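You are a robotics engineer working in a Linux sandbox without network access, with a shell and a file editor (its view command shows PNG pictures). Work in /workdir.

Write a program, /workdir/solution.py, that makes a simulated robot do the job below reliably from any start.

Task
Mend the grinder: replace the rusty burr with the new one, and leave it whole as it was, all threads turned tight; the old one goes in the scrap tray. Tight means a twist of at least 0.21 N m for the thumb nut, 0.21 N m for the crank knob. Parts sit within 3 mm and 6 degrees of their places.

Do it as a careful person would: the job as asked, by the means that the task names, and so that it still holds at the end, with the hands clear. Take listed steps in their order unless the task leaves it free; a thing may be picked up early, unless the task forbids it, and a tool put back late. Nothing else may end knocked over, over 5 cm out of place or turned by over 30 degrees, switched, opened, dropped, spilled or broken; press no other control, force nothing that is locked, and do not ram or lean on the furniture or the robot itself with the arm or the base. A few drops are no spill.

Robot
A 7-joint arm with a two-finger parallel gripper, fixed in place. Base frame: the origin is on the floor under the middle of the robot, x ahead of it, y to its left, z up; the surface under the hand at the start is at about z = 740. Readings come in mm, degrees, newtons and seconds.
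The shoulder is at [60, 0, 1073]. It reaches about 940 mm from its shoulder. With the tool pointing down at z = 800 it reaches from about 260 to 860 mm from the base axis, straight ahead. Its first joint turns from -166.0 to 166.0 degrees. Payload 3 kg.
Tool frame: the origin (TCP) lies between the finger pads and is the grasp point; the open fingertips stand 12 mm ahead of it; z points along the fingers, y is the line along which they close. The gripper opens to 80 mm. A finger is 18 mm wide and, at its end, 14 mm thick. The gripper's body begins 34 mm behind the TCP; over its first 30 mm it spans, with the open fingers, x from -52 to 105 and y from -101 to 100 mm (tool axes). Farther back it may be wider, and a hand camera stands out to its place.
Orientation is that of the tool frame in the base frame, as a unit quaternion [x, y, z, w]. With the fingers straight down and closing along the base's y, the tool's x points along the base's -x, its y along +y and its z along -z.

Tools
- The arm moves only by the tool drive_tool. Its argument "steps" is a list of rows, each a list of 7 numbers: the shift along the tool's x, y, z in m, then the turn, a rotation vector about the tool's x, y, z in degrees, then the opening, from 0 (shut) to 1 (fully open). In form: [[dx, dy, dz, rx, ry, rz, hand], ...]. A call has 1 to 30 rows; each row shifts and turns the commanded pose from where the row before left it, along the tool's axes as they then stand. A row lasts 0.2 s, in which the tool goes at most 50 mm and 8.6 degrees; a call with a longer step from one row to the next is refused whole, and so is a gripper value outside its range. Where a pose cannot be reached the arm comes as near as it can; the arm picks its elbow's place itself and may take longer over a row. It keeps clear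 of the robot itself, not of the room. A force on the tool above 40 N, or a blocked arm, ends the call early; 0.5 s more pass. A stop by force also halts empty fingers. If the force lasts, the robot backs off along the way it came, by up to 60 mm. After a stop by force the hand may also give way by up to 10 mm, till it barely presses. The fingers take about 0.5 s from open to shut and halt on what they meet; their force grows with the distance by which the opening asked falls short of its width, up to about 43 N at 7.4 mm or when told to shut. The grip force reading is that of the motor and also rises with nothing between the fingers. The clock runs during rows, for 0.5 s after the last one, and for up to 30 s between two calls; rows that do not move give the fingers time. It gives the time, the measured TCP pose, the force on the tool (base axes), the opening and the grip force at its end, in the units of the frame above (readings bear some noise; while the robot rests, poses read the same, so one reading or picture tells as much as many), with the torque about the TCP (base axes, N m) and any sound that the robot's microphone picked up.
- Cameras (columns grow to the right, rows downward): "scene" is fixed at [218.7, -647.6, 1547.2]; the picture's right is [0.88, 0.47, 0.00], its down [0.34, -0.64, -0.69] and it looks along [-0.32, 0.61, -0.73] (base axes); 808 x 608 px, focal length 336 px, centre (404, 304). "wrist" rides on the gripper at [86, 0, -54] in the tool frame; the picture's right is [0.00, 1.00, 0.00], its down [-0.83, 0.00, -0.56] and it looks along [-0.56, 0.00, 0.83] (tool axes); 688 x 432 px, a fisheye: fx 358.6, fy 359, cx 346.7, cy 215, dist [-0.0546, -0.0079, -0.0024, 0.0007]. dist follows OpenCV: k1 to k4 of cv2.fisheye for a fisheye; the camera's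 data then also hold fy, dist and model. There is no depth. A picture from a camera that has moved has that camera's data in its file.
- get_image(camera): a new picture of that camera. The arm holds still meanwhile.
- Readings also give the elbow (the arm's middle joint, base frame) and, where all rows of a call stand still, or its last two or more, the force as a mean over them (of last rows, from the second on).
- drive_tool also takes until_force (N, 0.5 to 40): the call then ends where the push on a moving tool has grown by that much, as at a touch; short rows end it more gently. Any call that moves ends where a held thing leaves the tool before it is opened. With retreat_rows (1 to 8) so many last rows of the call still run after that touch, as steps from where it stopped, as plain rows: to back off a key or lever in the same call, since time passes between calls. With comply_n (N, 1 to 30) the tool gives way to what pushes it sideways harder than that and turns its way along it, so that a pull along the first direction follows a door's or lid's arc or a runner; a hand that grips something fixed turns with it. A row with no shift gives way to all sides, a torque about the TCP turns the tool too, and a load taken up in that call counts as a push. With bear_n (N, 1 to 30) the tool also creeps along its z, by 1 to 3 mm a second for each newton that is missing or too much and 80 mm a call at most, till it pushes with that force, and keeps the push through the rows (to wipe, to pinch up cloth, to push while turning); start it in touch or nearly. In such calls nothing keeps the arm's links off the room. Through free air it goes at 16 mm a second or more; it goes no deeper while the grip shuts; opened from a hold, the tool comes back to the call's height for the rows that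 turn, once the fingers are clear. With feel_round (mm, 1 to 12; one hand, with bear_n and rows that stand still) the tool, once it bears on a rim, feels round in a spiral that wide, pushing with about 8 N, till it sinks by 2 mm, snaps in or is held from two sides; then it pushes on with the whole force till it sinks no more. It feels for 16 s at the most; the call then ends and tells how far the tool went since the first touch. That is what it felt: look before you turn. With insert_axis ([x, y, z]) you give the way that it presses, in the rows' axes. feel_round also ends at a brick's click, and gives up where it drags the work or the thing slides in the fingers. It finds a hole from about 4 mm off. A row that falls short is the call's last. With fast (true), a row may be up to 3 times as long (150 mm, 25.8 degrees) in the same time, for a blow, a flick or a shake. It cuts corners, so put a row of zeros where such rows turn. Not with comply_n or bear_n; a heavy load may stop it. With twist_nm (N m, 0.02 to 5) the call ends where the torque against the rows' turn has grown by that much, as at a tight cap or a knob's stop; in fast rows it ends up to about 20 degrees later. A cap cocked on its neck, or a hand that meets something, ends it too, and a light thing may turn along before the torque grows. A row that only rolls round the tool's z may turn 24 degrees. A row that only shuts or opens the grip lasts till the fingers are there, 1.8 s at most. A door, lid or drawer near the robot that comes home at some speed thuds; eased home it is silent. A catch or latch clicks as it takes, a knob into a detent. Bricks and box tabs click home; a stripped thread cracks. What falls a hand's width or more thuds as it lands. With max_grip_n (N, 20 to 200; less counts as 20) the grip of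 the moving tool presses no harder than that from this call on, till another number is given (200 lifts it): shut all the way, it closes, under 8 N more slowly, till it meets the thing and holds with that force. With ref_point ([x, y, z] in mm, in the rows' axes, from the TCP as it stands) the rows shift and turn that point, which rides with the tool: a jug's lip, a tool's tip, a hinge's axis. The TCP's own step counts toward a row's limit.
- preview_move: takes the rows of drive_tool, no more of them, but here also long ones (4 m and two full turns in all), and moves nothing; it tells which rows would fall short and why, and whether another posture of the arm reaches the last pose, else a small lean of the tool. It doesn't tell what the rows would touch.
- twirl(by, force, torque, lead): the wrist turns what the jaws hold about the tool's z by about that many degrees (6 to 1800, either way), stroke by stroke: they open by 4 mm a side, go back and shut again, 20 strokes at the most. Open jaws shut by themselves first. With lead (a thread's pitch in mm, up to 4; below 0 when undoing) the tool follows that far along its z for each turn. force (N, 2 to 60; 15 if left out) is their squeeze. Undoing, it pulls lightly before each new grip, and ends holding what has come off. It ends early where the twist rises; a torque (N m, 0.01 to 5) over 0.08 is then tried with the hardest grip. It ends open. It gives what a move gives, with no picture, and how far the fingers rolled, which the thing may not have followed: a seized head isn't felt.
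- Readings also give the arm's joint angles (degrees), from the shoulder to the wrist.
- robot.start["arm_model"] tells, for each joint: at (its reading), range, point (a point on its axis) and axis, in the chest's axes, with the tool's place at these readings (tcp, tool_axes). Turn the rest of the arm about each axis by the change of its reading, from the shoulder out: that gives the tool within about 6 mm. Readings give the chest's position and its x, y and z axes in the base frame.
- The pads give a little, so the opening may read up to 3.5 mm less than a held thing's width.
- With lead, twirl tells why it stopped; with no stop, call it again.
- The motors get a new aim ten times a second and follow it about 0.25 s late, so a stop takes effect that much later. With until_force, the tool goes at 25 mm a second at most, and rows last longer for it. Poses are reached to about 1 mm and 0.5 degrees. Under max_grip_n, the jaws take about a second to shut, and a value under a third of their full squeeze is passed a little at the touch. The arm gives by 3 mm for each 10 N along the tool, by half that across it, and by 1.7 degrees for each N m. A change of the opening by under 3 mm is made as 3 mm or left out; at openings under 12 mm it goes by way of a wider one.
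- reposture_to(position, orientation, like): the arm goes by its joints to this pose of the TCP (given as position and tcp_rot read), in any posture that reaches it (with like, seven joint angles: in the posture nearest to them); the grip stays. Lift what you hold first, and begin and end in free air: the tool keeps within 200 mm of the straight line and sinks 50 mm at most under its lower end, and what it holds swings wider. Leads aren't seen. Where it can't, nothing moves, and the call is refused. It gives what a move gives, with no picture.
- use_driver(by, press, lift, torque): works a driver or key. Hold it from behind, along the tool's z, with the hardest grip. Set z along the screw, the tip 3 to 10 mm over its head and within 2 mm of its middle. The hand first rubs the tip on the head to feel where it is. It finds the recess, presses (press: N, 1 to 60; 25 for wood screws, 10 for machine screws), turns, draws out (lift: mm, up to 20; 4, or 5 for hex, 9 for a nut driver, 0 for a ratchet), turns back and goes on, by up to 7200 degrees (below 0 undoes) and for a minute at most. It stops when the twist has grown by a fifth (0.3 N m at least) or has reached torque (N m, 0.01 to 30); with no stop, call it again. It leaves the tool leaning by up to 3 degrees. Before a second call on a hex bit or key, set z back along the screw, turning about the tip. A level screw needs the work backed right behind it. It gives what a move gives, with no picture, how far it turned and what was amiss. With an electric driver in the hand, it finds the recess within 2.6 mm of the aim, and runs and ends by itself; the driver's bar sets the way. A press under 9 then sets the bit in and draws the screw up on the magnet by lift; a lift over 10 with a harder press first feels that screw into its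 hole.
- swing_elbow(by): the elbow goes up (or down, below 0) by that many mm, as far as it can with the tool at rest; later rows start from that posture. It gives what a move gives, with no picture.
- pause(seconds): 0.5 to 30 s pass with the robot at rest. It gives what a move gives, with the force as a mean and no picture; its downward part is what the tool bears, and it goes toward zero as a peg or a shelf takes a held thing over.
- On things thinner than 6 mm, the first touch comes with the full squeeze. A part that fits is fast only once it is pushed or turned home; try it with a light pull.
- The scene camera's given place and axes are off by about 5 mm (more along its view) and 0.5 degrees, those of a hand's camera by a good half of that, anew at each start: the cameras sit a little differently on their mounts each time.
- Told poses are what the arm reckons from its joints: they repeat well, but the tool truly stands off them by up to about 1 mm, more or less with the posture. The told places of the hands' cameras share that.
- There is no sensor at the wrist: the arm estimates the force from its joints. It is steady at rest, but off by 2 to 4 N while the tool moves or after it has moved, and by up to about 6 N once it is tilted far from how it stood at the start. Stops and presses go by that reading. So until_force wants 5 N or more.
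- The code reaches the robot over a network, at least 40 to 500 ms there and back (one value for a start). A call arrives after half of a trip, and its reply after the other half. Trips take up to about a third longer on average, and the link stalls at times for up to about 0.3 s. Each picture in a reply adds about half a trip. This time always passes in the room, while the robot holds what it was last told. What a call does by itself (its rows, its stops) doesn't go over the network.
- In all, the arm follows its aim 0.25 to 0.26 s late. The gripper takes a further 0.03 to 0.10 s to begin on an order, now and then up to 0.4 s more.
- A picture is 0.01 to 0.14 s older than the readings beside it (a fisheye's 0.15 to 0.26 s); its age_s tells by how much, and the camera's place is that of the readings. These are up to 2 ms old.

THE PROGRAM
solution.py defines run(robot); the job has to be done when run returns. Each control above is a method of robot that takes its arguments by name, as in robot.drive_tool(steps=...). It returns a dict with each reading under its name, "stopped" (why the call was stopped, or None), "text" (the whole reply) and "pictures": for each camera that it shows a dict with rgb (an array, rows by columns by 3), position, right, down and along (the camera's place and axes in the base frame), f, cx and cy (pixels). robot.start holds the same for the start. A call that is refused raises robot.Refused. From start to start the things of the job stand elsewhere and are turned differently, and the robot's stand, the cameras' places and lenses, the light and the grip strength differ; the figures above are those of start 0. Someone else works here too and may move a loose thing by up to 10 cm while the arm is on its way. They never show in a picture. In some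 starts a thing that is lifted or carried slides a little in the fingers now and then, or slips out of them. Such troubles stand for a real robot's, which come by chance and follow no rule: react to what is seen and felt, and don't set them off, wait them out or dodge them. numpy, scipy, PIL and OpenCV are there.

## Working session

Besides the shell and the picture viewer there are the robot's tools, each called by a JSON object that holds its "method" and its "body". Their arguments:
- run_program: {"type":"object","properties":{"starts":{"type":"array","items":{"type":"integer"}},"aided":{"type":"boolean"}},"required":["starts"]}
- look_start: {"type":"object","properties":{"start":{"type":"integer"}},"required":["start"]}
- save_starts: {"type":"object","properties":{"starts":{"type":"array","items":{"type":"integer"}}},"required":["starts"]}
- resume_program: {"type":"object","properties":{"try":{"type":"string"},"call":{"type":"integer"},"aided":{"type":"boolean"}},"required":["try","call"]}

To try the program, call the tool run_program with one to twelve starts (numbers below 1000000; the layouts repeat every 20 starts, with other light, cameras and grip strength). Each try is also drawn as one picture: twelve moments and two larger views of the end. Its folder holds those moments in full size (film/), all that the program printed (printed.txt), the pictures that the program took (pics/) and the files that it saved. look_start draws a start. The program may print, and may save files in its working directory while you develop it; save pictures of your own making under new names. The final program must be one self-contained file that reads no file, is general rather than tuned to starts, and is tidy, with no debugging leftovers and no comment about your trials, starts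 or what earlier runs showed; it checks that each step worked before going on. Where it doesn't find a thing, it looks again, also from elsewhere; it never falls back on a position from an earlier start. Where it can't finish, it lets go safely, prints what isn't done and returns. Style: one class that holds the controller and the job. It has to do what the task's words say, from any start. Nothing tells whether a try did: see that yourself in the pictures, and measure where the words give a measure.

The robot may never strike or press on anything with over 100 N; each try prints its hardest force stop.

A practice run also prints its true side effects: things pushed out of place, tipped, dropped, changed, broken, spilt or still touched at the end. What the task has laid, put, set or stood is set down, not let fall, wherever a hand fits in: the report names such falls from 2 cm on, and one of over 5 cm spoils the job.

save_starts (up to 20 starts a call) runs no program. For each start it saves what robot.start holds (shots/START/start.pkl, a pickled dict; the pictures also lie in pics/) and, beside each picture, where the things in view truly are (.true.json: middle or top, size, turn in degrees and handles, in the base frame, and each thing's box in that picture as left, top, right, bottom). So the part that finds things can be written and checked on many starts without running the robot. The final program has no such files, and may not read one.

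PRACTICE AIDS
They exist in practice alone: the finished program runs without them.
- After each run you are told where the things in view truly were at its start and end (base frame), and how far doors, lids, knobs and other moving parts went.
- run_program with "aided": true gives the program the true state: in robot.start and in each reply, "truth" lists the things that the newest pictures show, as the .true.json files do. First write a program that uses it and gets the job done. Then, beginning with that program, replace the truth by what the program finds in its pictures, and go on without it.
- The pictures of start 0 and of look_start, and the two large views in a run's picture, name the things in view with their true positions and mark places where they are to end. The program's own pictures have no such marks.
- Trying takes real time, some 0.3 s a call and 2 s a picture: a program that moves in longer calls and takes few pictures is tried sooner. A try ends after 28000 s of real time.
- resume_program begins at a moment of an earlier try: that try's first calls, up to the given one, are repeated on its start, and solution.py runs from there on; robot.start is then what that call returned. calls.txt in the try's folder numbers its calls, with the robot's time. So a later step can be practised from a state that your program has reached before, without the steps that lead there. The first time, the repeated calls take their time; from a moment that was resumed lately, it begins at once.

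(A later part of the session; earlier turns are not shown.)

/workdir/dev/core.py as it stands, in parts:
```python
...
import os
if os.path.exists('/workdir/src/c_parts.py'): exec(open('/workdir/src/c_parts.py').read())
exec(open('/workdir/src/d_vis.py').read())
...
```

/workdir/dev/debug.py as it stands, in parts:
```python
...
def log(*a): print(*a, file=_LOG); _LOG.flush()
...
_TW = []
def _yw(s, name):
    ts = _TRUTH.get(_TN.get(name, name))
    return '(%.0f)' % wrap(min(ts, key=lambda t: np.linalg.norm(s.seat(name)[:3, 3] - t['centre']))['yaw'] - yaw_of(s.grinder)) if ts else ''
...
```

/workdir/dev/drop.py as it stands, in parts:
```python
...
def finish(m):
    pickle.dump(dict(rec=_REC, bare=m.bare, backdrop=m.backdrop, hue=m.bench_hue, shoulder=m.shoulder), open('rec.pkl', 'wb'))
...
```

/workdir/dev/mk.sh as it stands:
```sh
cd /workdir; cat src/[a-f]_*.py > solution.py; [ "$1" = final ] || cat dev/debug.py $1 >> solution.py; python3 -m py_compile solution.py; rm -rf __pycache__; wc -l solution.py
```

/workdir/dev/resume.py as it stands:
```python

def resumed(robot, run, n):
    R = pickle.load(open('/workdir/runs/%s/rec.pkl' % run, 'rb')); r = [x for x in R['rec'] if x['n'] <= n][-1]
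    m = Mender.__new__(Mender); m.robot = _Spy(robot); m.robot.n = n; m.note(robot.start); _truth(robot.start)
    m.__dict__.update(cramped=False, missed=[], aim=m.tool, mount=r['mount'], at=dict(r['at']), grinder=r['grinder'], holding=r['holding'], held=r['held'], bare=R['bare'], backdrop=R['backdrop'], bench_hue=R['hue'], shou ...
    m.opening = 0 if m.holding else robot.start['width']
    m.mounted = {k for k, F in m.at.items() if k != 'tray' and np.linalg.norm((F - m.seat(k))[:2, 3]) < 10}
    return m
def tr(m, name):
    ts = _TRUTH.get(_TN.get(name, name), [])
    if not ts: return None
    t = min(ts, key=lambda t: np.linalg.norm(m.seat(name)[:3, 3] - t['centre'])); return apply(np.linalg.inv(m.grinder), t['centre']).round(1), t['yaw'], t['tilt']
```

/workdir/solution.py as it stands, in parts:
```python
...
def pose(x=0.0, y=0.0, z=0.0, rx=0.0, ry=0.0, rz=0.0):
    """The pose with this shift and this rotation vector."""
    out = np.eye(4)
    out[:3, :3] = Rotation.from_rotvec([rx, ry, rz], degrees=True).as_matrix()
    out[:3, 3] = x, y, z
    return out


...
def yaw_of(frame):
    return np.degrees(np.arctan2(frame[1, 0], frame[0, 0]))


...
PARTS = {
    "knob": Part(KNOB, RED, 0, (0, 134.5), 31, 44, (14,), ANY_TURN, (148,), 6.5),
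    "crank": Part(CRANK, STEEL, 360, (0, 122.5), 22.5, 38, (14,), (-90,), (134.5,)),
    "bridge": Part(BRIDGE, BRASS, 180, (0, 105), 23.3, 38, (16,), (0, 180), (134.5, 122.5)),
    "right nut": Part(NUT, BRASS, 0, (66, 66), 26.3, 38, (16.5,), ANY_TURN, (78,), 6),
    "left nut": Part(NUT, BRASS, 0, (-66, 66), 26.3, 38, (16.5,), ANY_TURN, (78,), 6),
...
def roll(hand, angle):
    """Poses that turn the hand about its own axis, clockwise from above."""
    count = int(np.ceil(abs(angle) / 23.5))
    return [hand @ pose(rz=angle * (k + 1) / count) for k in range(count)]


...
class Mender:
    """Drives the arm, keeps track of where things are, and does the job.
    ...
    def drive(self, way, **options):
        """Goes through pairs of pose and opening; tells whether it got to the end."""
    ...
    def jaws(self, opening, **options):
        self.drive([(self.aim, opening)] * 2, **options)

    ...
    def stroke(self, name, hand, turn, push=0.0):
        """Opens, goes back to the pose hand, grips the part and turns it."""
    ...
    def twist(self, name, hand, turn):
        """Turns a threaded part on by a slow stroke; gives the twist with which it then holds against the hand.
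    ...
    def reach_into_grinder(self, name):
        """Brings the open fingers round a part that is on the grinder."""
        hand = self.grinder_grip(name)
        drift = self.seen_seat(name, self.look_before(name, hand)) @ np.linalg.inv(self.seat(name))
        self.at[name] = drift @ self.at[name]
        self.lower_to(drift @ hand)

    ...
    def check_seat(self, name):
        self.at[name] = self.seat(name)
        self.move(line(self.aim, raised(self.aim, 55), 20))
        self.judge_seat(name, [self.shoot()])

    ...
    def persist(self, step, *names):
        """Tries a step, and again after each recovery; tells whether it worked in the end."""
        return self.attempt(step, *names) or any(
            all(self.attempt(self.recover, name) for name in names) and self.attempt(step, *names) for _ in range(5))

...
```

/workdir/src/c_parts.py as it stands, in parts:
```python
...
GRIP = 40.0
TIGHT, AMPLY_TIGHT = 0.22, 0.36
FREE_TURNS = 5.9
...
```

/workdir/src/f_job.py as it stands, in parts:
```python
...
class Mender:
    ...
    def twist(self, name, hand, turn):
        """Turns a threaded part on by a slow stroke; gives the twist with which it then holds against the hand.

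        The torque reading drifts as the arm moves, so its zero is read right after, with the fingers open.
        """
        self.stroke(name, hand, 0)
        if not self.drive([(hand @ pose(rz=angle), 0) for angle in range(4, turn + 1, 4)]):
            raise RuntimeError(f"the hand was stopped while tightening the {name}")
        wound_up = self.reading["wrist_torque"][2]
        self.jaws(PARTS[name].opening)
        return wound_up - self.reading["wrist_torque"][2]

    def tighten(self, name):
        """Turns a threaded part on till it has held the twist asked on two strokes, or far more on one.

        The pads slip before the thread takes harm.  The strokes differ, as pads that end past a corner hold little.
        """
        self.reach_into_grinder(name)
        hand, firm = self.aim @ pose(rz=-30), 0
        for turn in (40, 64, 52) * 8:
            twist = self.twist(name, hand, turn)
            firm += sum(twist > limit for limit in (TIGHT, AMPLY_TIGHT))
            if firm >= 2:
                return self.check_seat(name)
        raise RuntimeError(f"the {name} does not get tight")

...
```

{"method": "run_program", "body": {"starts": [701,703,704,705,710,713,714,718,719,726,729,736]}}

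```text
start 701: the program ran to its end; ended at 1414 s after 593 calls; force stops 0; side effects: none; picture: runs/062_start701/film.png
truly, at the start (base frame, mm): new burr middle [329.0, -315.0, 755.0], turned 147.0 degrees; ring burr middle [373.0, -444.0, 787.0], turned -135.0 degrees; grinder hopper middle [373.0, -444.0, 822.0], turned -135.0 degrees; bearing bridge middle [373.0, -444.0, 854.0], turned -135.0 degrees; grinder crank middle [401.0, -472.0, 890.0], turned -135.0 degrees; thumb nut middle [420.0, -397.0, 814.0], turned -135.0 degrees; thumb nut middle [327.0, -491.0, 814.0], turned -135.0 degrees; crank knob middle [373.0, -444.0, 884.0], turned -135.0 degrees; scrap tray top [491.0, -238.0, 744.0], turned 112.0 degrees; scrap tray middle [491.0, -238.0, 752.0], turned -158.0 degrees
truly, at the end (base frame, mm): new burr middle [374.0, -444.0, 793.0], turned -45.0 degrees; ring burr middle [374.0, -444.0, 787.0], turned -135.0 degrees; grinder hopper middle [374.0, -445.0, 823.0], turned -135.0 degrees; bearing bridge middle [374.0, -444.0, 854.0], turned -136.0 degrees; grinder crank middle [400.0, -473.0, 890.0], turned -137.0 degrees; thumb nut middle [420.0, -397.0, 814.0], turned 60.0 degrees; thumb nut middle [327.0, -491.0, 814.0], turned 161.0 degrees; crank knob middle [373.0, -444.0, 884.0], turned -88.0 degrees; rusty burr middle [492.0, -237.0, 759.0], turned 149.0 degrees; scrap tray top [491.0, -238.0, 744.0], turned 112.0 degrees; scrap tray middle [491.0, -238.0, 752.0], turned -158.0 degrees; leaflet middle [666.0, -614.0, 873.0], turned -126.0 degrees
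The grinder is mended.

start 703: the program ran to its end; ended at 1570 s after 579 calls; force stops 0; side effects: none; picture: runs/062_start703/film.png
truly, at the start (base frame, mm): new burr middle [673.0, 205.0, 755.0], turned 9.0 degrees; ring burr middle [585.0, 373.0, 787.0], turned -45.0 degrees; grinder hopper middle [585.0, 373.0, 822.0], turned -45.0 degrees; bearing bridge middle [585.0, 374.0, 854.0], turned -45.0 degrees; grinder crank middle [613.0, 401.0, 890.0], turned -45.0 degrees; thumb nut middle [539.0, 420.0, 814.0], turned -45.0 degrees; thumb nut middle [632.0, 327.0, 814.0], turned -45.0 degrees; crank knob middle [585.0, 373.0, 884.0], turned -45.0 degrees; scrap tray top [645.0, 526.0, 744.0], turned -60.0 degrees
truly, at the end (base frame, mm): new burr middle [585.0, 374.0, 793.0], turned -45.0 degrees; ring burr middle [586.0, 374.0, 787.0], turned -45.0 degrees; grinder hopper middle [586.0, 374.0, 823.0], turned -45.0 degrees; bearing bridge middle [586.0, 374.0, 854.0], turned -47.0 degrees; grinder crank middle [615.0, 400.0, 890.0], turned -48.0 degrees; thumb nut middle [539.0, 420.0, 814.0], turned -166.0 degrees; thumb nut middle [632.0, 327.0, 813.0], turned 104.0 degrees; crank knob middle [585.0, 373.0, 884.0], turned 137.0 degrees; rusty burr middle [645.0, 526.0, 759.0], turned -78.0 degrees; scrap tray top [645.0, 526.0, 744.0], turned -60.0 degrees; scrap tray middle [645.0, 526.0, 752.0], turned 30.0 degrees; leaflet middle [832.0, 629.0, 873.0], turned -45.0 degrees
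Trouble: the new burr is not where it was.
The grinder is mended.

start 704: the program ran to its end; ended at 1468 s after 615 calls; force stops 0; side effects: none; picture: runs/062_start704/film.png
truly, at the start (base frame, mm): new burr middle [761.0, 347.0, 755.0], turned 138.0 degrees; ring burr middle [585.0, 303.0, 787.0], turned -45.0 degrees; grinder hopper middle [585.0, 303.0, 822.0], turned -45.0 degrees; bearing bridge middle [585.0, 303.0, 854.0], turned -45.0 degrees; grinder crank middle [613.0, 331.0, 890.0], turned -45.0 degrees; thumb nut middle [539.0, 349.0, 814.0], turned -45.0 degrees; thumb nut middle [632.0, 256.0, 814.0], turned -45.0 degrees; crank knob middle [585.0, 303.0, 884.0], turned -45.0 degrees; scrap tray top [434.0, 441.0, 744.0], turned -171.0 degrees; scrap tray middle [434.0, 441.0, 752.0], turned -81.0 degrees
truly, at the end (base frame, mm): new burr middle [585.0, 303.0, 793.0], turned 44.0 degrees; ring burr middle [585.0, 302.0, 787.0], turned -46.0 degrees; grinder hopper middle [586.0, 303.0, 822.0], turned -45.0 degrees; bearing bridge middle [586.0, 303.0, 854.0], turned -46.0 degrees; grinder crank middle [615.0, 329.0, 890.0], turned -49.0 degrees; thumb nut middle [539.0, 349.0, 814.0], turned -36.0 degrees; thumb nut middle [632.0, 256.0, 814.0], turned 115.0 degrees; crank knob middle [585.0, 303.0, 884.0], turned 108.0 degrees; rusty burr middle [435.0, 441.0, 759.0], turned -55.0 degrees; scrap tray top [434.0, 441.0, 744.0], turned -171.0 degrees; scrap tray middle [434.0, 441.0, 752.0], turned -81.0 degrees; leaflet middle [820.0, 537.0, 873.0], turned -52.0 degrees
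Trouble: the left nut is not where it was.
The grinder is mended.

start 705: the program ran to its end; ended at 1344 s after 576 calls; force stops 0; side effects: none; picture: runs/062_start705/film.png
truly, at the start (base frame, mm): new burr middle [392.0, -187.0, 755.0], turned 34.0 degrees; ring burr middle [578.0, -100.0, 787.0], turned -90.0 degrees; grinder hopper middle [578.0, -100.0, 822.0], turned -90.0 degrees; bearing bridge middle [578.0, -100.0, 854.0], turned -90.0 degrees; grinder crank middle [617.0, -100.0, 890.0], turned -90.0 degrees; thumb nut middle [578.0, -34.0, 814.0], turned -90.0 degrees; thumb nut middle [578.0, -166.0, 814.0], turned -90.0 degrees; crank knob middle [578.0, -100.0, 884.0], turned -90.0 degrees; rusty burr middle [578.0, -100.0, 793.0], turned -90.0 degrees; scrap tray top [552.0, 211.0, 744.0], turned -167.0 degrees
truly, at the end (base frame, mm): new burr middle [578.0, -100.0, 793.0], turned 0.0 degrees; ring burr middle [578.0, -100.0, 787.0], turned -91.0 degrees; grinder hopper middle [579.0, -100.0, 823.0], turned -90.0 degrees; bearing bridge middle [578.0, -100.0, 854.0], turned -91.0 degrees; grinder crank middle [617.0, -102.0, 890.0], turned -93.0 degrees; thumb nut middle [578.0, -34.0, 814.0], turned 129.0 degrees; thumb nut middle [578.0, -166.0, 814.0], turned 47.0 degrees; crank knob middle [578.0, -100.0, 884.0], turned 52.0 degrees; rusty burr middle [552.0, 212.0, 759.0], turned -83.0 degrees; scrap tray top [552.0, 211.0, 744.0], turned -167.0 degrees; leaflet middle [869.0, 39.0, 873.0], turned -93.0 degrees; scrap tray middle [552.0, 211.0, 752.0], turned -77.0 degrees
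The grinder is mended.

start 710: the program ran to its end; ended at 1538 s after 588 calls; force stops 0; side effects: none; picture: runs/062_start710/film.png
truly, at the start (base frame, mm): new burr middle [681.0, 277.0, 755.0], turned -116.0 degrees; ring burr middle [515.0, 373.0, 787.0], turned -45.0 degrees; grinder hopper middle [515.0, 373.0, 822.0], turned -45.0 degrees; bearing bridge middle [515.0, 373.0, 854.0], turned -45.0 degrees; grinder crank middle [543.0, 401.0, 890.0], turned -45.0 degrees; thumb nut middle [468.0, 420.0, 814.0], turned -45.0 degrees; thumb nut middle [561.0, 327.0, 814.0], turned -45.0 degrees; crank knob middle [515.0, 373.0, 884.0], turned -45.0 degrees; scrap tray top [259.0, 545.0, 744.0], turned -134.0 degrees
truly, at the end (base frame, mm): new burr middle [515.0, 374.0, 793.0], turned 135.0 degrees; ring burr middle [515.0, 374.0, 787.0], turned -45.0 degrees; grinder hopper middle [515.0, 374.0, 822.0], turned -45.0 degrees; bearing bridge middle [515.0, 374.0, 854.0], turned -46.0 degrees; grinder crank middle [544.0, 400.0, 890.0], turned -47.0 degrees; thumb nut middle [468.0, 420.0, 814.0], turned -152.0 degrees; thumb nut middle [561.0, 327.0, 814.0], turned 138.0 degrees; crank knob middle [515.0, 373.0, 884.0], turned 136.0 degrees; rusty burr middle [258.0, 548.0, 759.0], turned -140.0 degrees; scrap tray top [259.0, 545.0, 744.0], turned -134.0 degrees; leaflet middle [720.0, 629.0, 873.0], turned -54.0 degrees; scrap tray middle [259.0, 545.0, 752.0], turned -44.0 degrees
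The grinder is mended.

start 713: the program ran to its end; ended at 1424 s after 595 calls; force stops 0; side effects: none; picture: runs/062_start713/film.png
truly, at the start (base frame, mm): new burr middle [230.0, 820.0, 755.0], turned 149.0 degrees; ring burr middle [200.0, 678.0, 787.0], turned 0.0 degrees; grinder hopper middle [200.0, 678.0, 822.0], turned 0.0 degrees; bearing bridge middle [200.0, 678.0, 854.0], turned 0.0 degrees; grinder crank middle [200.0, 718.0, 890.0], turned 0.0 degrees; thumb nut middle [134.0, 678.0, 814.0], turned 0.0 degrees; thumb nut middle [266.0, 678.0, 814.0], turned 0.0 degrees; crank knob middle [200.0, 678.0, 884.0], turned 0.0 degrees; scrap tray top [-3.0, 724.0, 744.0], turned -51.0 degrees
truly, at the end (base frame, mm): new burr middle [200.0, 678.0, 793.0], turned 90.0 degrees; ring burr middle [200.0, 679.0, 787.0], turned -1.0 degrees; grinder hopper middle [199.0, 679.0, 822.0], turned 0.0 degrees; bearing bridge middle [200.0, 679.0, 854.0], turned -1.0 degrees; grinder crank middle [201.0, 717.0, 890.0], turned -2.0 degrees; thumb nut middle [134.0, 678.0, 814.0], turned -176.0 degrees; thumb nut middle [266.0, 678.0, 814.0], turned 138.0 degrees; crank knob middle [200.0, 678.0, 884.0], turned -178.0 degrees; rusty burr middle [-3.0, 726.0, 759.0], turned -25.0 degrees; scrap tray top [-3.0, 724.0, 744.0], turned -51.0 degrees; scrap tray middle [-3.0, 724.0, 752.0], turned 39.0 degrees; leaflet middle [186.0, 1022.0, 873.0], turned 1.0 degrees
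The grinder is mended.

start 714: the program ran to its end; ended at 1552 s after 635 calls; force stops 0; side effects: none; picture: runs/062_start714/film.png
truly, at the start (base frame, mm): new burr middle [511.0, 553.0, 755.0], turned -108.0 degrees; ring burr middle [550.0, 409.0, 787.0], turned -45.0 degrees; grinder hopper middle [550.0, 409.0, 822.0], turned -45.0 degrees; bearing bridge middle [550.0, 409.0, 854.0], turned -45.0 degrees; grinder crank middle [578.0, 437.0, 890.0], turned -45.0 degrees; thumb nut middle [503.0, 455.0, 814.0], turned -45.0 degrees; thumb nut middle [597.0, 362.0, 814.0], turned -45.0 degrees; crank knob middle [550.0, 409.0, 884.0], turned -45.0 degrees; scrap tray top [268.0, 518.0, 744.0], turned -168.0 degrees
truly, at the end (base frame, mm): new burr middle [550.0, 409.0, 793.0], turned 135.0 degrees; ring burr middle [551.0, 409.0, 787.0], turned -45.0 degrees; grinder hopper middle [550.0, 410.0, 822.0], turned -45.0 degrees; bearing bridge middle [551.0, 409.0, 854.0], turned -46.0 degrees; grinder crank middle [579.0, 436.0, 890.0], turned -47.0 degrees; thumb nut middle [503.0, 455.0, 814.0], turned -120.0 degrees; thumb nut middle [597.0, 362.0, 814.0], turned 172.0 degrees; crank knob middle [550.0, 409.0, 884.0], turned 169.0 degrees; rusty burr middle [268.0, 519.0, 759.0], turned -127.0 degrees; scrap tray top [268.0, 518.0, 744.0], turned -168.0 degrees; leaflet middle [737.0, 671.0, 873.0], turned -36.0 degrees; scrap tray middle [268.0, 518.0, 752.0], turned -78.0 degrees
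Trouble: the left nut slipped out of the fingers.
Trouble: the rusty burr slipped out of the fingers.
The grinder is mended.

start 718: the program ran to its end; ended at 1639 s after 675 calls; force stops 0; side effects: none; picture: runs/062_start718/film.png
truly, at the start (base frame, mm): new burr middle [542.0, 595.0, 755.0], turned -134.0 degrees; ring burr middle [621.0, 479.0, 787.0], turned -45.0 degrees; grinder hopper middle [621.0, 479.0, 822.0], turned -45.0 degrees; bearing bridge middle [621.0, 479.0, 854.0], turned -45.0 degrees; grinder crank middle [649.0, 507.0, 890.0], turned -45.0 degrees; thumb nut middle [574.0, 526.0, 814.0], turned -45.0 degrees; thumb nut middle [668.0, 433.0, 814.0], turned -45.0 degrees; crank knob middle [621.0, 479.0, 884.0], turned -45.0 degrees; rusty burr middle [621.0, 479.0, 793.0], turned -45.0 degrees; scrap tray top [358.0, 573.0, 744.0], turned -136.0 degrees; scrap tray middle [358.0, 573.0, 752.0], turned -46.0 degrees
truly, at the end (base frame, mm): new burr middle [621.0, 479.0, 793.0], turned 136.0 degrees; ring burr middle [621.0, 480.0, 787.0], turned -44.0 degrees; grinder hopper middle [621.0, 479.0, 822.0], turned -44.0 degrees; bearing bridge middle [621.0, 480.0, 854.0], turned -46.0 degrees; grinder crank middle [650.0, 506.0, 890.0], turned -47.0 degrees; thumb nut middle [574.0, 526.0, 814.0], turned 81.0 degrees; thumb nut middle [668.0, 433.0, 814.0], turned 170.0 degrees; crank knob middle [621.0, 479.0, 884.0], turned 168.0 degrees; rusty burr middle [358.0, 574.0, 759.0], turned -115.0 degrees; scrap tray top [358.0, 573.0, 744.0], turned -136.0 degrees; leaflet middle [794.0, 713.0, 873.0], turned -45.0 degrees; scrap tray middle [358.0, 573.0, 752.0], turned -46.0 degrees
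Trouble: the new burr does not come to rest at the right height.
Trouble: the right nut slipped out of the fingers.
Trouble: the bridge slipped out of the fingers.
The grinder is mended.

start 719: the program ran to its end; ended at 2512 s after 836 calls; force stops 0; side effects: none; picture: runs/062_start719/film.png
truly, at the start (base frame, mm): new burr middle [635.0, -363.0, 755.0], turned 127.0 degrees; ring burr middle [578.0, -150.0, 787.0], turned -90.0 degrees; grinder hopper middle [578.0, -150.0, 822.0], turned -90.0 degrees; bearing bridge middle [578.0, -150.0, 854.0], turned -90.0 degrees; grinder crank middle [618.0, -150.0, 890.0], turned -90.0 degrees; thumb nut middle [578.0, -84.0, 814.0], turned -90.0 degrees; thumb nut middle [578.0, -216.0, 814.0], turned -90.0 degrees; crank knob middle [578.0, -150.0, 884.0], turned -90.0 degrees; scrap tray top [596.0, 126.0, 744.0], turned -146.0 degrees; scrap tray middle [596.0, 126.0, 752.0], turned -56.0 degrees
truly, at the end (base frame, mm): new burr middle [578.0, -150.0, 793.0], turned -1.0 degrees; ring burr middle [579.0, -150.0, 787.0], turned 60.0 degrees; grinder hopper middle [578.0, -150.0, 822.0], turned -90.0 degrees; bearing bridge middle [579.0, -150.0, 854.0], turned -91.0 degrees; grinder crank middle [617.0, -153.0, 890.0], turned -94.0 degrees; thumb nut middle [578.0, -84.0, 814.0], turned 45.0 degrees; thumb nut middle [578.0, -216.0, 814.0], turned 75.0 degrees; crank knob middle [578.0, -150.0, 884.0], turned -171.0 degrees; rusty burr middle [597.0, 126.0, 759.0], turned -92.0 degrees; scrap tray top [597.0, 126.0, 744.0], turned -146.0 degrees; leaflet middle [885.0, -103.0, 873.0], turned -79.0 degrees; scrap tray middle [597.0, 126.0, 752.0], turned -56.0 degrees
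Trouble: the ring slipped out of the fingers.
Trouble: the ring slipped out of the fingers.
Trouble: the ring slipped out of the fingers.
Trouble: the ring does not come to stand.
Trouble: the rusty burr slipped out of the fingers.
The grinder is mended.

start 726: the program ran to its end; ended at 1606 s after 633 calls; force stops 0; side effects: none; picture: runs/062_start726/film.png
truly, at the start (base frame, mm): new burr middle [715.0, 514.0, 755.0], turned -6.0 degrees; ring burr middle [585.0, 444.0, 787.0], turned -45.0 degrees; grinder hopper middle [585.0, 444.0, 822.0], turned -45.0 degrees; bearing bridge middle [586.0, 444.0, 854.0], turned -45.0 degrees; grinder crank middle [613.0, 472.0, 890.0], turned -45.0 degrees; thumb nut middle [539.0, 491.0, 814.0], turned -45.0 degrees; thumb nut middle [632.0, 397.0, 814.0], turned -45.0 degrees; crank knob middle [585.0, 444.0, 884.0], turned -45.0 degrees; scrap tray top [333.0, 605.0, 744.0], turned -144.0 degrees
truly, at the end (base frame, mm): new burr middle [586.0, 444.0, 793.0], turned -45.0 degrees; ring burr middle [586.0, 445.0, 787.0], turned -55.0 degrees; grinder hopper middle [586.0, 444.0, 822.0], turned -45.0 degrees; bearing bridge middle [586.0, 445.0, 854.0], turned -46.0 degrees; grinder crank middle [615.0, 471.0, 890.0], turned -48.0 degrees; thumb nut middle [539.0, 491.0, 814.0], turned -156.0 degrees; thumb nut middle [632.0, 397.0, 814.0], turned -133.0 degrees; crank knob middle [585.0, 444.0, 884.0], turned 176.0 degrees; rusty burr middle [333.0, 605.0, 759.0], turned 95.0 degrees; scrap tray top [333.0, 605.0, 744.0], turned -144.0 degrees; leaflet middle [734.0, 749.0, 873.0], turned -43.0 degrees; scrap tray middle [333.0, 605.0, 752.0], turned -54.0 degrees
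Trouble: the bridge slipped out of the fingers.
Trouble: the ring slipped out of the fingers.
Trouble: the right nut is not where it was.
The grinder is mended.

start 729: the program ran to its end; ended at 1523 s after 592 calls; force stops 0; side effects: none; picture: runs/062_start729/film.png
truly, at the start (base frame, mm): new burr middle [341.0, 651.0, 755.0], turned 160.0 degrees; ring burr middle [200.0, 578.0, 787.0], turned 0.0 degrees; grinder hopper middle [200.0, 578.0, 822.0], turned 0.0 degrees; bearing bridge middle [200.0, 578.0, 854.0], turned 0.0 degrees; grinder crank middle [200.0, 618.0, 890.0], turned 0.0 degrees; thumb nut middle [134.0, 578.0, 814.0], turned 0.0 degrees; thumb nut middle [266.0, 578.0, 814.0], turned 0.0 degrees; crank knob middle [200.0, 578.0, 884.0], turned 0.0 degrees; rusty burr middle [200.0, 578.0, 793.0], turned 0.0 degrees; scrap tray top [21.0, 649.0, 744.0], turned -115.0 degrees
truly, at the end (base frame, mm): new burr middle [200.0, 578.0, 793.0], turned 90.0 degrees; ring burr middle [200.0, 578.0, 787.0], turned 1.0 degrees; grinder hopper middle [201.0, 579.0, 822.0], turned 0.0 degrees; bearing bridge middle [200.0, 579.0, 854.0], turned -2.0 degrees; grinder crank middle [202.0, 617.0, 890.0], turned -4.0 degrees; thumb nut middle [134.0, 578.0, 814.0], turned 177.0 degrees; thumb nut middle [266.0, 578.0, 814.0], turned -167.0 degrees; crank knob middle [200.0, 578.0, 884.0], turned 153.0 degrees; rusty burr middle [21.0, 649.0, 759.0], turned -72.0 degrees; scrap tray top [21.0, 649.0, 744.0], turned -115.0 degrees; scrap tray middle [21.0, 649.0, 752.0], turned -25.0 degrees; leaflet middle [83.0, 886.0, 873.0], turned -3.0 degrees
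Trouble: the right nut is not where it was.
The grinder is mended.

start 736: the program ran to its end; ended at 1655 s after 682 calls; force stops 1, the hardest at 40 N; side effects: none; picture: runs/062_start736/film.png
truly, at the start (base frame, mm): new burr middle [719.0, 386.0, 755.0], turned -63.0 degrees; ring burr middle [515.0, 515.0, 787.0], turned -45.0 degrees; grinder hopper middle [515.0, 515.0, 822.0], turned -45.0 degrees; bearing bridge middle [515.0, 515.0, 854.0], turned -45.0 degrees; grinder crank middle [543.0, 543.0, 890.0], turned -45.0 degrees; thumb nut middle [468.0, 561.0, 814.0], turned -45.0 degrees; thumb nut middle [561.0, 468.0, 814.0], turned -45.0 degrees; crank knob middle [515.0, 515.0, 884.0], turned -45.0 degrees; scrap tray top [388.0, 619.0, 744.0], turned 138.0 degrees
truly, at the end (base frame, mm): new burr middle [515.0, 515.0, 793.0], turned -135.0 degrees; ring burr middle [516.0, 514.0, 787.0], turned -45.0 degrees; grinder hopper middle [515.0, 515.0, 822.0], turned -45.0 degrees; bearing bridge middle [515.0, 515.0, 854.0], turned -46.0 degrees; grinder crank middle [543.0, 542.0, 890.0], turned -47.0 degrees; thumb nut middle [468.0, 561.0, 814.0], turned -19.0 degrees; thumb nut middle [561.0, 468.0, 814.0], turned 99.0 degrees; crank knob middle [515.0, 515.0, 884.0], turned 173.0 degrees; rusty burr middle [389.0, 621.0, 759.0], turned -88.0 degrees; scrap tray top [388.0, 620.0, 744.0], turned 138.0 degrees; scrap tray middle [388.0, 620.0, 752.0], turned -132.0 degrees; leaflet middle [824.0, 665.0, 873.0], turned -39.0 degrees
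Trouble: the rusty burr slipped out of the fingers.
Trouble: the hopper slipped out of the fingers.
Trouble: the left nut slipped out of the fingers.
The grinder is mended.
```

```bash
cd /workdir; cp solution.py dev/bak/solution_062.py; grep -n -i "above 40\|40 N\|force stop\|limit" runs/062_start736/calls.txt | head; sed -n 1,3p runs/062_start736/calls.txt | cut -c1-200; grep -n -i stop runs/062_start736/calls.txt | cut -c1-220 | head -20
cat > /tmp/x.py <<'E'
def _twist(self, name, hand, turn):
    self.stroke(name, hand, 0)
    self.drive([(step, 0) for step in roll(hand, turn - 4) + [hand @ pose(rz=turn)]])
    wound_up = self.reading["wrist_torque"][2]
    self.jaws(PARTS[name].opening)
    r = wound_up - self.reading["wrist_torque"][2]
    _TW.append('%.2f%s%s' % (r, _yw(self, name), _yw(self, 'crank')))
    return r
Mender.twist = _twist
def run(robot):
    m = resumed(robot, '044_start114', 480)
    def more(name, n):
        m.reach_into_grinder(name); hand = m.aim @ pose(rz=-30); _TW.clear()
        for turn in ((40, 64, 52) * 3)[:n]: m.twist(name, hand, turn)
        log('  twists MORE', name, *_TW); m.check_seat(name)
    for name in ('bridge', 'crank', 'knob'): m.persist(m.put_on, name); log('  twists crank', tr(m, 'crank'), yaw_of(m.grinder))
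    m.persist(m.tighten, 'knob'); more('knob', 6)
    finish(m)
E
sh dev/mk.sh "dev/resume.py dev/drop.py /tmp/x.py"
```

```text
1 1.4 s reposture_to
2 4.9 s drive_tool
3 5.0 s get_image
1690 solution.py
```

{"method": "resume_program", "body": {"try": "044_start114", "call": 480, "aided": true}}

```text
start 114: the program ran to its end; ended at 1416 s after 118 calls; force stops 0; side effects: none; picture: runs/063_start114/film.png
truly, at the start (base frame, mm): new burr middle [511.0, 553.0, 755.0], turned -108.0 degrees; ring burr middle [550.0, 409.0, 787.0], turned -45.0 degrees; grinder hopper middle [550.0, 409.0, 822.0], turned -45.0 degrees; bearing bridge middle [550.0, 409.0, 854.0], turned -45.0 degrees; grinder crank middle [578.0, 437.0, 890.0], turned -45.0 degrees; thumb nut middle [503.0, 455.0, 814.0], turned -45.0 degrees; thumb nut middle [597.0, 362.0, 814.0], turned -45.0 degrees; crank knob middle [550.0, 409.0, 884.0], turned -45.0 degrees; rusty burr middle [550.0, 409.0, 793.0], turned -45.0 degrees; scrap tray top [269.0, 518.0, 744.0], turned -168.0 degrees
truly, at the end (base frame, mm): new burr middle [550.0, 409.0, 793.0], turned 135.0 degrees; ring burr middle [549.0, 409.0, 787.0], turned -41.0 degrees; grinder hopper middle [550.0, 409.0, 822.0], turned -45.0 degrees; bearing bridge middle [550.0, 409.0, 854.0], turned -46.0 degrees; grinder crank middle [579.0, 435.0, 890.0], turned -48.0 degrees; thumb nut middle [503.0, 455.0, 814.0], turned -163.0 degrees; thumb nut middle [597.0, 362.0, 814.0], turned 174.0 degrees; crank knob middle [550.0, 409.0, 884.0], turned 113.0 degrees; rusty burr middle [733.0, 452.0, 755.0], turned -36.0 degrees; scrap tray top [269.0, 518.0, 744.0], turned -168.0 degrees; leaflet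 middle [737.0, 671.0, 873.0], turned -36.0 degrees; scrap tray middle [269.0, 518.0, 752.0], turned -78.0 degrees
```

```bash
cd /workdir; grep -i "twists\|!!\|sound\|STOP" runs/063_start114/log.txt | cut -c1-300
```

```text
  twists crank (array([173.9, -82.1,  27.7]), -63.0, 0) -45.01885267560656
  twists crank (array([  1.3,  40.8, 147.7]), -45.0, 5) -45.01885267560656
  twists crank (array([  2. ,  40.1, 148.7]), -45.0, 2) -45.01885267560656
  twists knob -0.03(71)(0) -0.01(6)(0) -0.02(-46)(0) -0.14(-85)(0) 0.41(-147)(-1)
  twists MORE knob 0.36(-166)(-1) 0.41(172)(-1) 0.29(163)(-2) 0.60(160)(-2) 0.11(159)(-2) 0.35(158)(-3)
```

```bash
cd /workdir; cat > /tmp/x.py <<'E'
def _twist(self, name, hand, turn, tail):
    if tail is None: self.stroke(name, hand, turn)
    else:
        self.stroke(name, hand, 0)
        self.drive([(step, 0) for step in roll(hand, turn - tail[0]) + [hand @ pose(rz=turn - t) for t in tail[1:]]])
    wound_up = self.reading["wrist_torque"][2]
    self.jaws(PARTS[name].opening)
    r = wound_up - self.reading["wrist_torque"][2]
    _TW.append('%.2f%s' % (r, _yw(self, name)))
    return r
def run(robot):
    m = resumed(robot, '044_start114', 23); name = 'knob'
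    m.reach_into_grinder(name); hand = m.aim @ pose(rz=-30)
    for tail in (None, (4, 0), (8, 2, 0)):
        for _ in range(5): m.stroke(name, hand @ pose(rz=80), -180)
        _TW.clear()
        for turn in (40, 64, 52) * 7: _twist(m, name, hand, turn, tail)
        log('  twists', tail, *_TW, tr(m, 'crank'))
    m.check_seat(name)
E
sh dev/mk.sh "dev/resume.py dev/drop.py /tmp/x.py"
```

```text
1691 solution.py
```

{"method": "resume_program", "body": {"try": "044_start114", "call": 20, "aided": true}}

```text
start 114: the program ran to its end; ended at 447 s after 190 calls; force stops 0; side effects: none; picture: runs/064_start114/film.png
truly, at the start (base frame, mm): new burr middle [511.0, 553.0, 755.0], turned -108.0 degrees; ring burr middle [550.0, 409.0, 787.0], turned -45.0 degrees; grinder hopper middle [550.0, 409.0, 822.0], turned -45.0 degrees; bearing bridge middle [550.0, 409.0, 854.0], turned -45.0 degrees; grinder crank middle [578.0, 437.0, 890.0], turned -45.0 degrees; thumb nut middle [503.0, 455.0, 814.0], turned -45.0 degrees; thumb nut middle [597.0, 362.0, 814.0], turned -45.0 degrees; crank knob middle [550.0, 409.0, 884.0], turned -45.0 degrees; rusty burr middle [550.0, 409.0, 793.0], turned -45.0 degrees; scrap tray top [269.0, 518.0, 744.0], turned -168.0 degrees
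truly, at the end (base frame, mm): new burr middle [511.0, 553.0, 755.0], turned -108.0 degrees; ring burr middle [550.0, 409.0, 787.0], turned -45.0 degrees; grinder hopper middle [550.0, 409.0, 822.0], turned -46.0 degrees; bearing bridge middle [550.0, 409.0, 853.0], turned -48.0 degrees; grinder crank middle [581.0, 433.0, 890.0], turned -51.0 degrees; thumb nut middle [503.0, 455.0, 814.0], turned -45.0 degrees; thumb nut middle [597.0, 362.0, 814.0], turned -45.0 degrees; crank knob middle [550.0, 409.0, 884.0], turned -175.0 degrees; rusty burr middle [550.0, 409.0, 793.0], turned -45.0 degrees; scrap tray top [269.0, 518.0, 744.0], turned -168.0 degrees; leaflet middle [737.0, 671.0, 873.0], turned -36.0 degrees; scrap tray middle [269.0, 518.0, 752.0], turned -78.0 degrees
```

```bash
cd /workdir; grep -i "twists\|!!\|sound\|STOP" runs/064_start114/log.txt | cut -c1-400
```

```text
  twists None -0.04(143) -0.05(79) -0.02(27) 0.02(-13) 0.13(-77) 0.01(-130) -0.05(-170) 0.04(126) -0.10(74) -0.03(34) -0.02(-30) 0.01(-83) 0.00(-123) -0.07(172) -0.01(120) 0.01(80) 0.17(16) 0.00(-36) 0.37(-76) 0.19(-120) 0.35(-128) (array([  2.7,  39.4, 149.7]), -46.0, 0)
  twists (4, 0) -0.12(-22) 0.02(-86) 0.16(-138) 0.02(-178) 0.08(118) -0.02(66) 0.00(26) -0.03(-39) -0.02(-91) 0.04(-130) -0.04(166) -0.02(114) -0.02(74) 0.03(10) 0.20(-43) 0.31(-77) 0.18(-119) 0.33(-123) 0.15(-123) 0.40(-129) 0.37(-131) (array([  4.1,  39.4, 149.7]), -49.0, 0)
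  twists (8, 2, 0) 0.02(-23) 0.16(-87) -0.03(-139) -0.03(-179) -0.04(117) -0.01(65) 0.01(25) -0.14(-39) -0.02(-91) -0.14(-130) -0.16(166) 0.08(114) -0.01(73) 0.05(9) 0.25(-43) 0.50(-77) 0.20(-114) 0.42(-119) 0.91(-120) 0.44(-126) 0.22(-130) (array([  6.3,  38.7, 149.7]), -51.0, 0)
```

```bash
cd /workdir; python3 - <<'E'
s=open('src/f_job.py').read()
def rep(a,b):
    global s
    assert s.count(a)==1,(a,s.count(a)); s=s.replace(a,b)
rep('''"""Turns a threaded part on by a slow stroke; gives the twist with which it then holds against the hand.

''','''"""Turns a threaded part on by one stroke; gives the twist with which it then holds against the hand.

        The stroke is quick, as what lies under the part creeps round for as long as it is loaded.
''')
rep('''[(hand @ pose(rz=angle), 0) for angle in range(4, turn + 1, 4)]''','''[(step, 0) for step in roll(hand, turn - 4) + [hand @ pose(rz=turn)]]''')
rep('''till it has held the twist asked on two strokes, or far more on one.''','''till it has held more than the twist asked on two strokes.''')
rep('''            twist = self.twist(name, hand, turn)
            firm += sum(twist > limit for limit in (TIGHT, AMPLY_TIGHT))
            if firm >= 2:
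''','''            firm += self.twist(name, hand, turn) > TIGHT
            if firm == 2:
''')
open('src/f_job.py','w').write(s)
s=open('src/c_parts.py').read()
rep('TIGHT, AMPLY_TIGHT = 0.22, 0.36','TIGHT = 0.22')
open('src/c_parts.py','w').write(s)
E
sh dev/mk.sh; awk 'length>120' src/*.py; sed -n '/def twist/,/the job/p' src/f_job.py
```

```text
1621 solution.py
    def twist(self, name, hand, turn):
        """Turns a threaded part on by one stroke; gives the twist with which it then holds against the hand.

        The stroke is quick, as what lies under the part creeps round for as long as it is loaded.
        The torque reading drifts as the arm moves, so its zero is read right after, with the fingers open.
        """
        self.stroke(name, hand, 0)
        if not self.drive([(step, 0) for step in roll(hand, turn - 4) + [hand @ pose(rz=turn)]]):
            raise RuntimeError(f"the hand was stopped while tightening the {name}")
        wound_up = self.reading["wrist_torque"][2]
        self.jaws(PARTS[name].opening)
        return wound_up - self.reading["wrist_torque"][2]

    def tighten(self, name):
        """Turns a threaded part on till it has held more than the twist asked on two strokes.

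        The pads slip before the thread takes harm.  The strokes differ, as pads that end past a corner hold little.
        """
        self.reach_into_grinder(name)
        hand, firm = self.aim @ pose(rz=-30), 0
        for turn in (40, 64, 52) * 8:
            firm += self.twist(name, hand, turn) > TIGHT
            if firm == 2:
                return self.check_seat(name)
        raise RuntimeError(f"the {name} does not get tight")

    # ------------------------------------------------------------ the job
```

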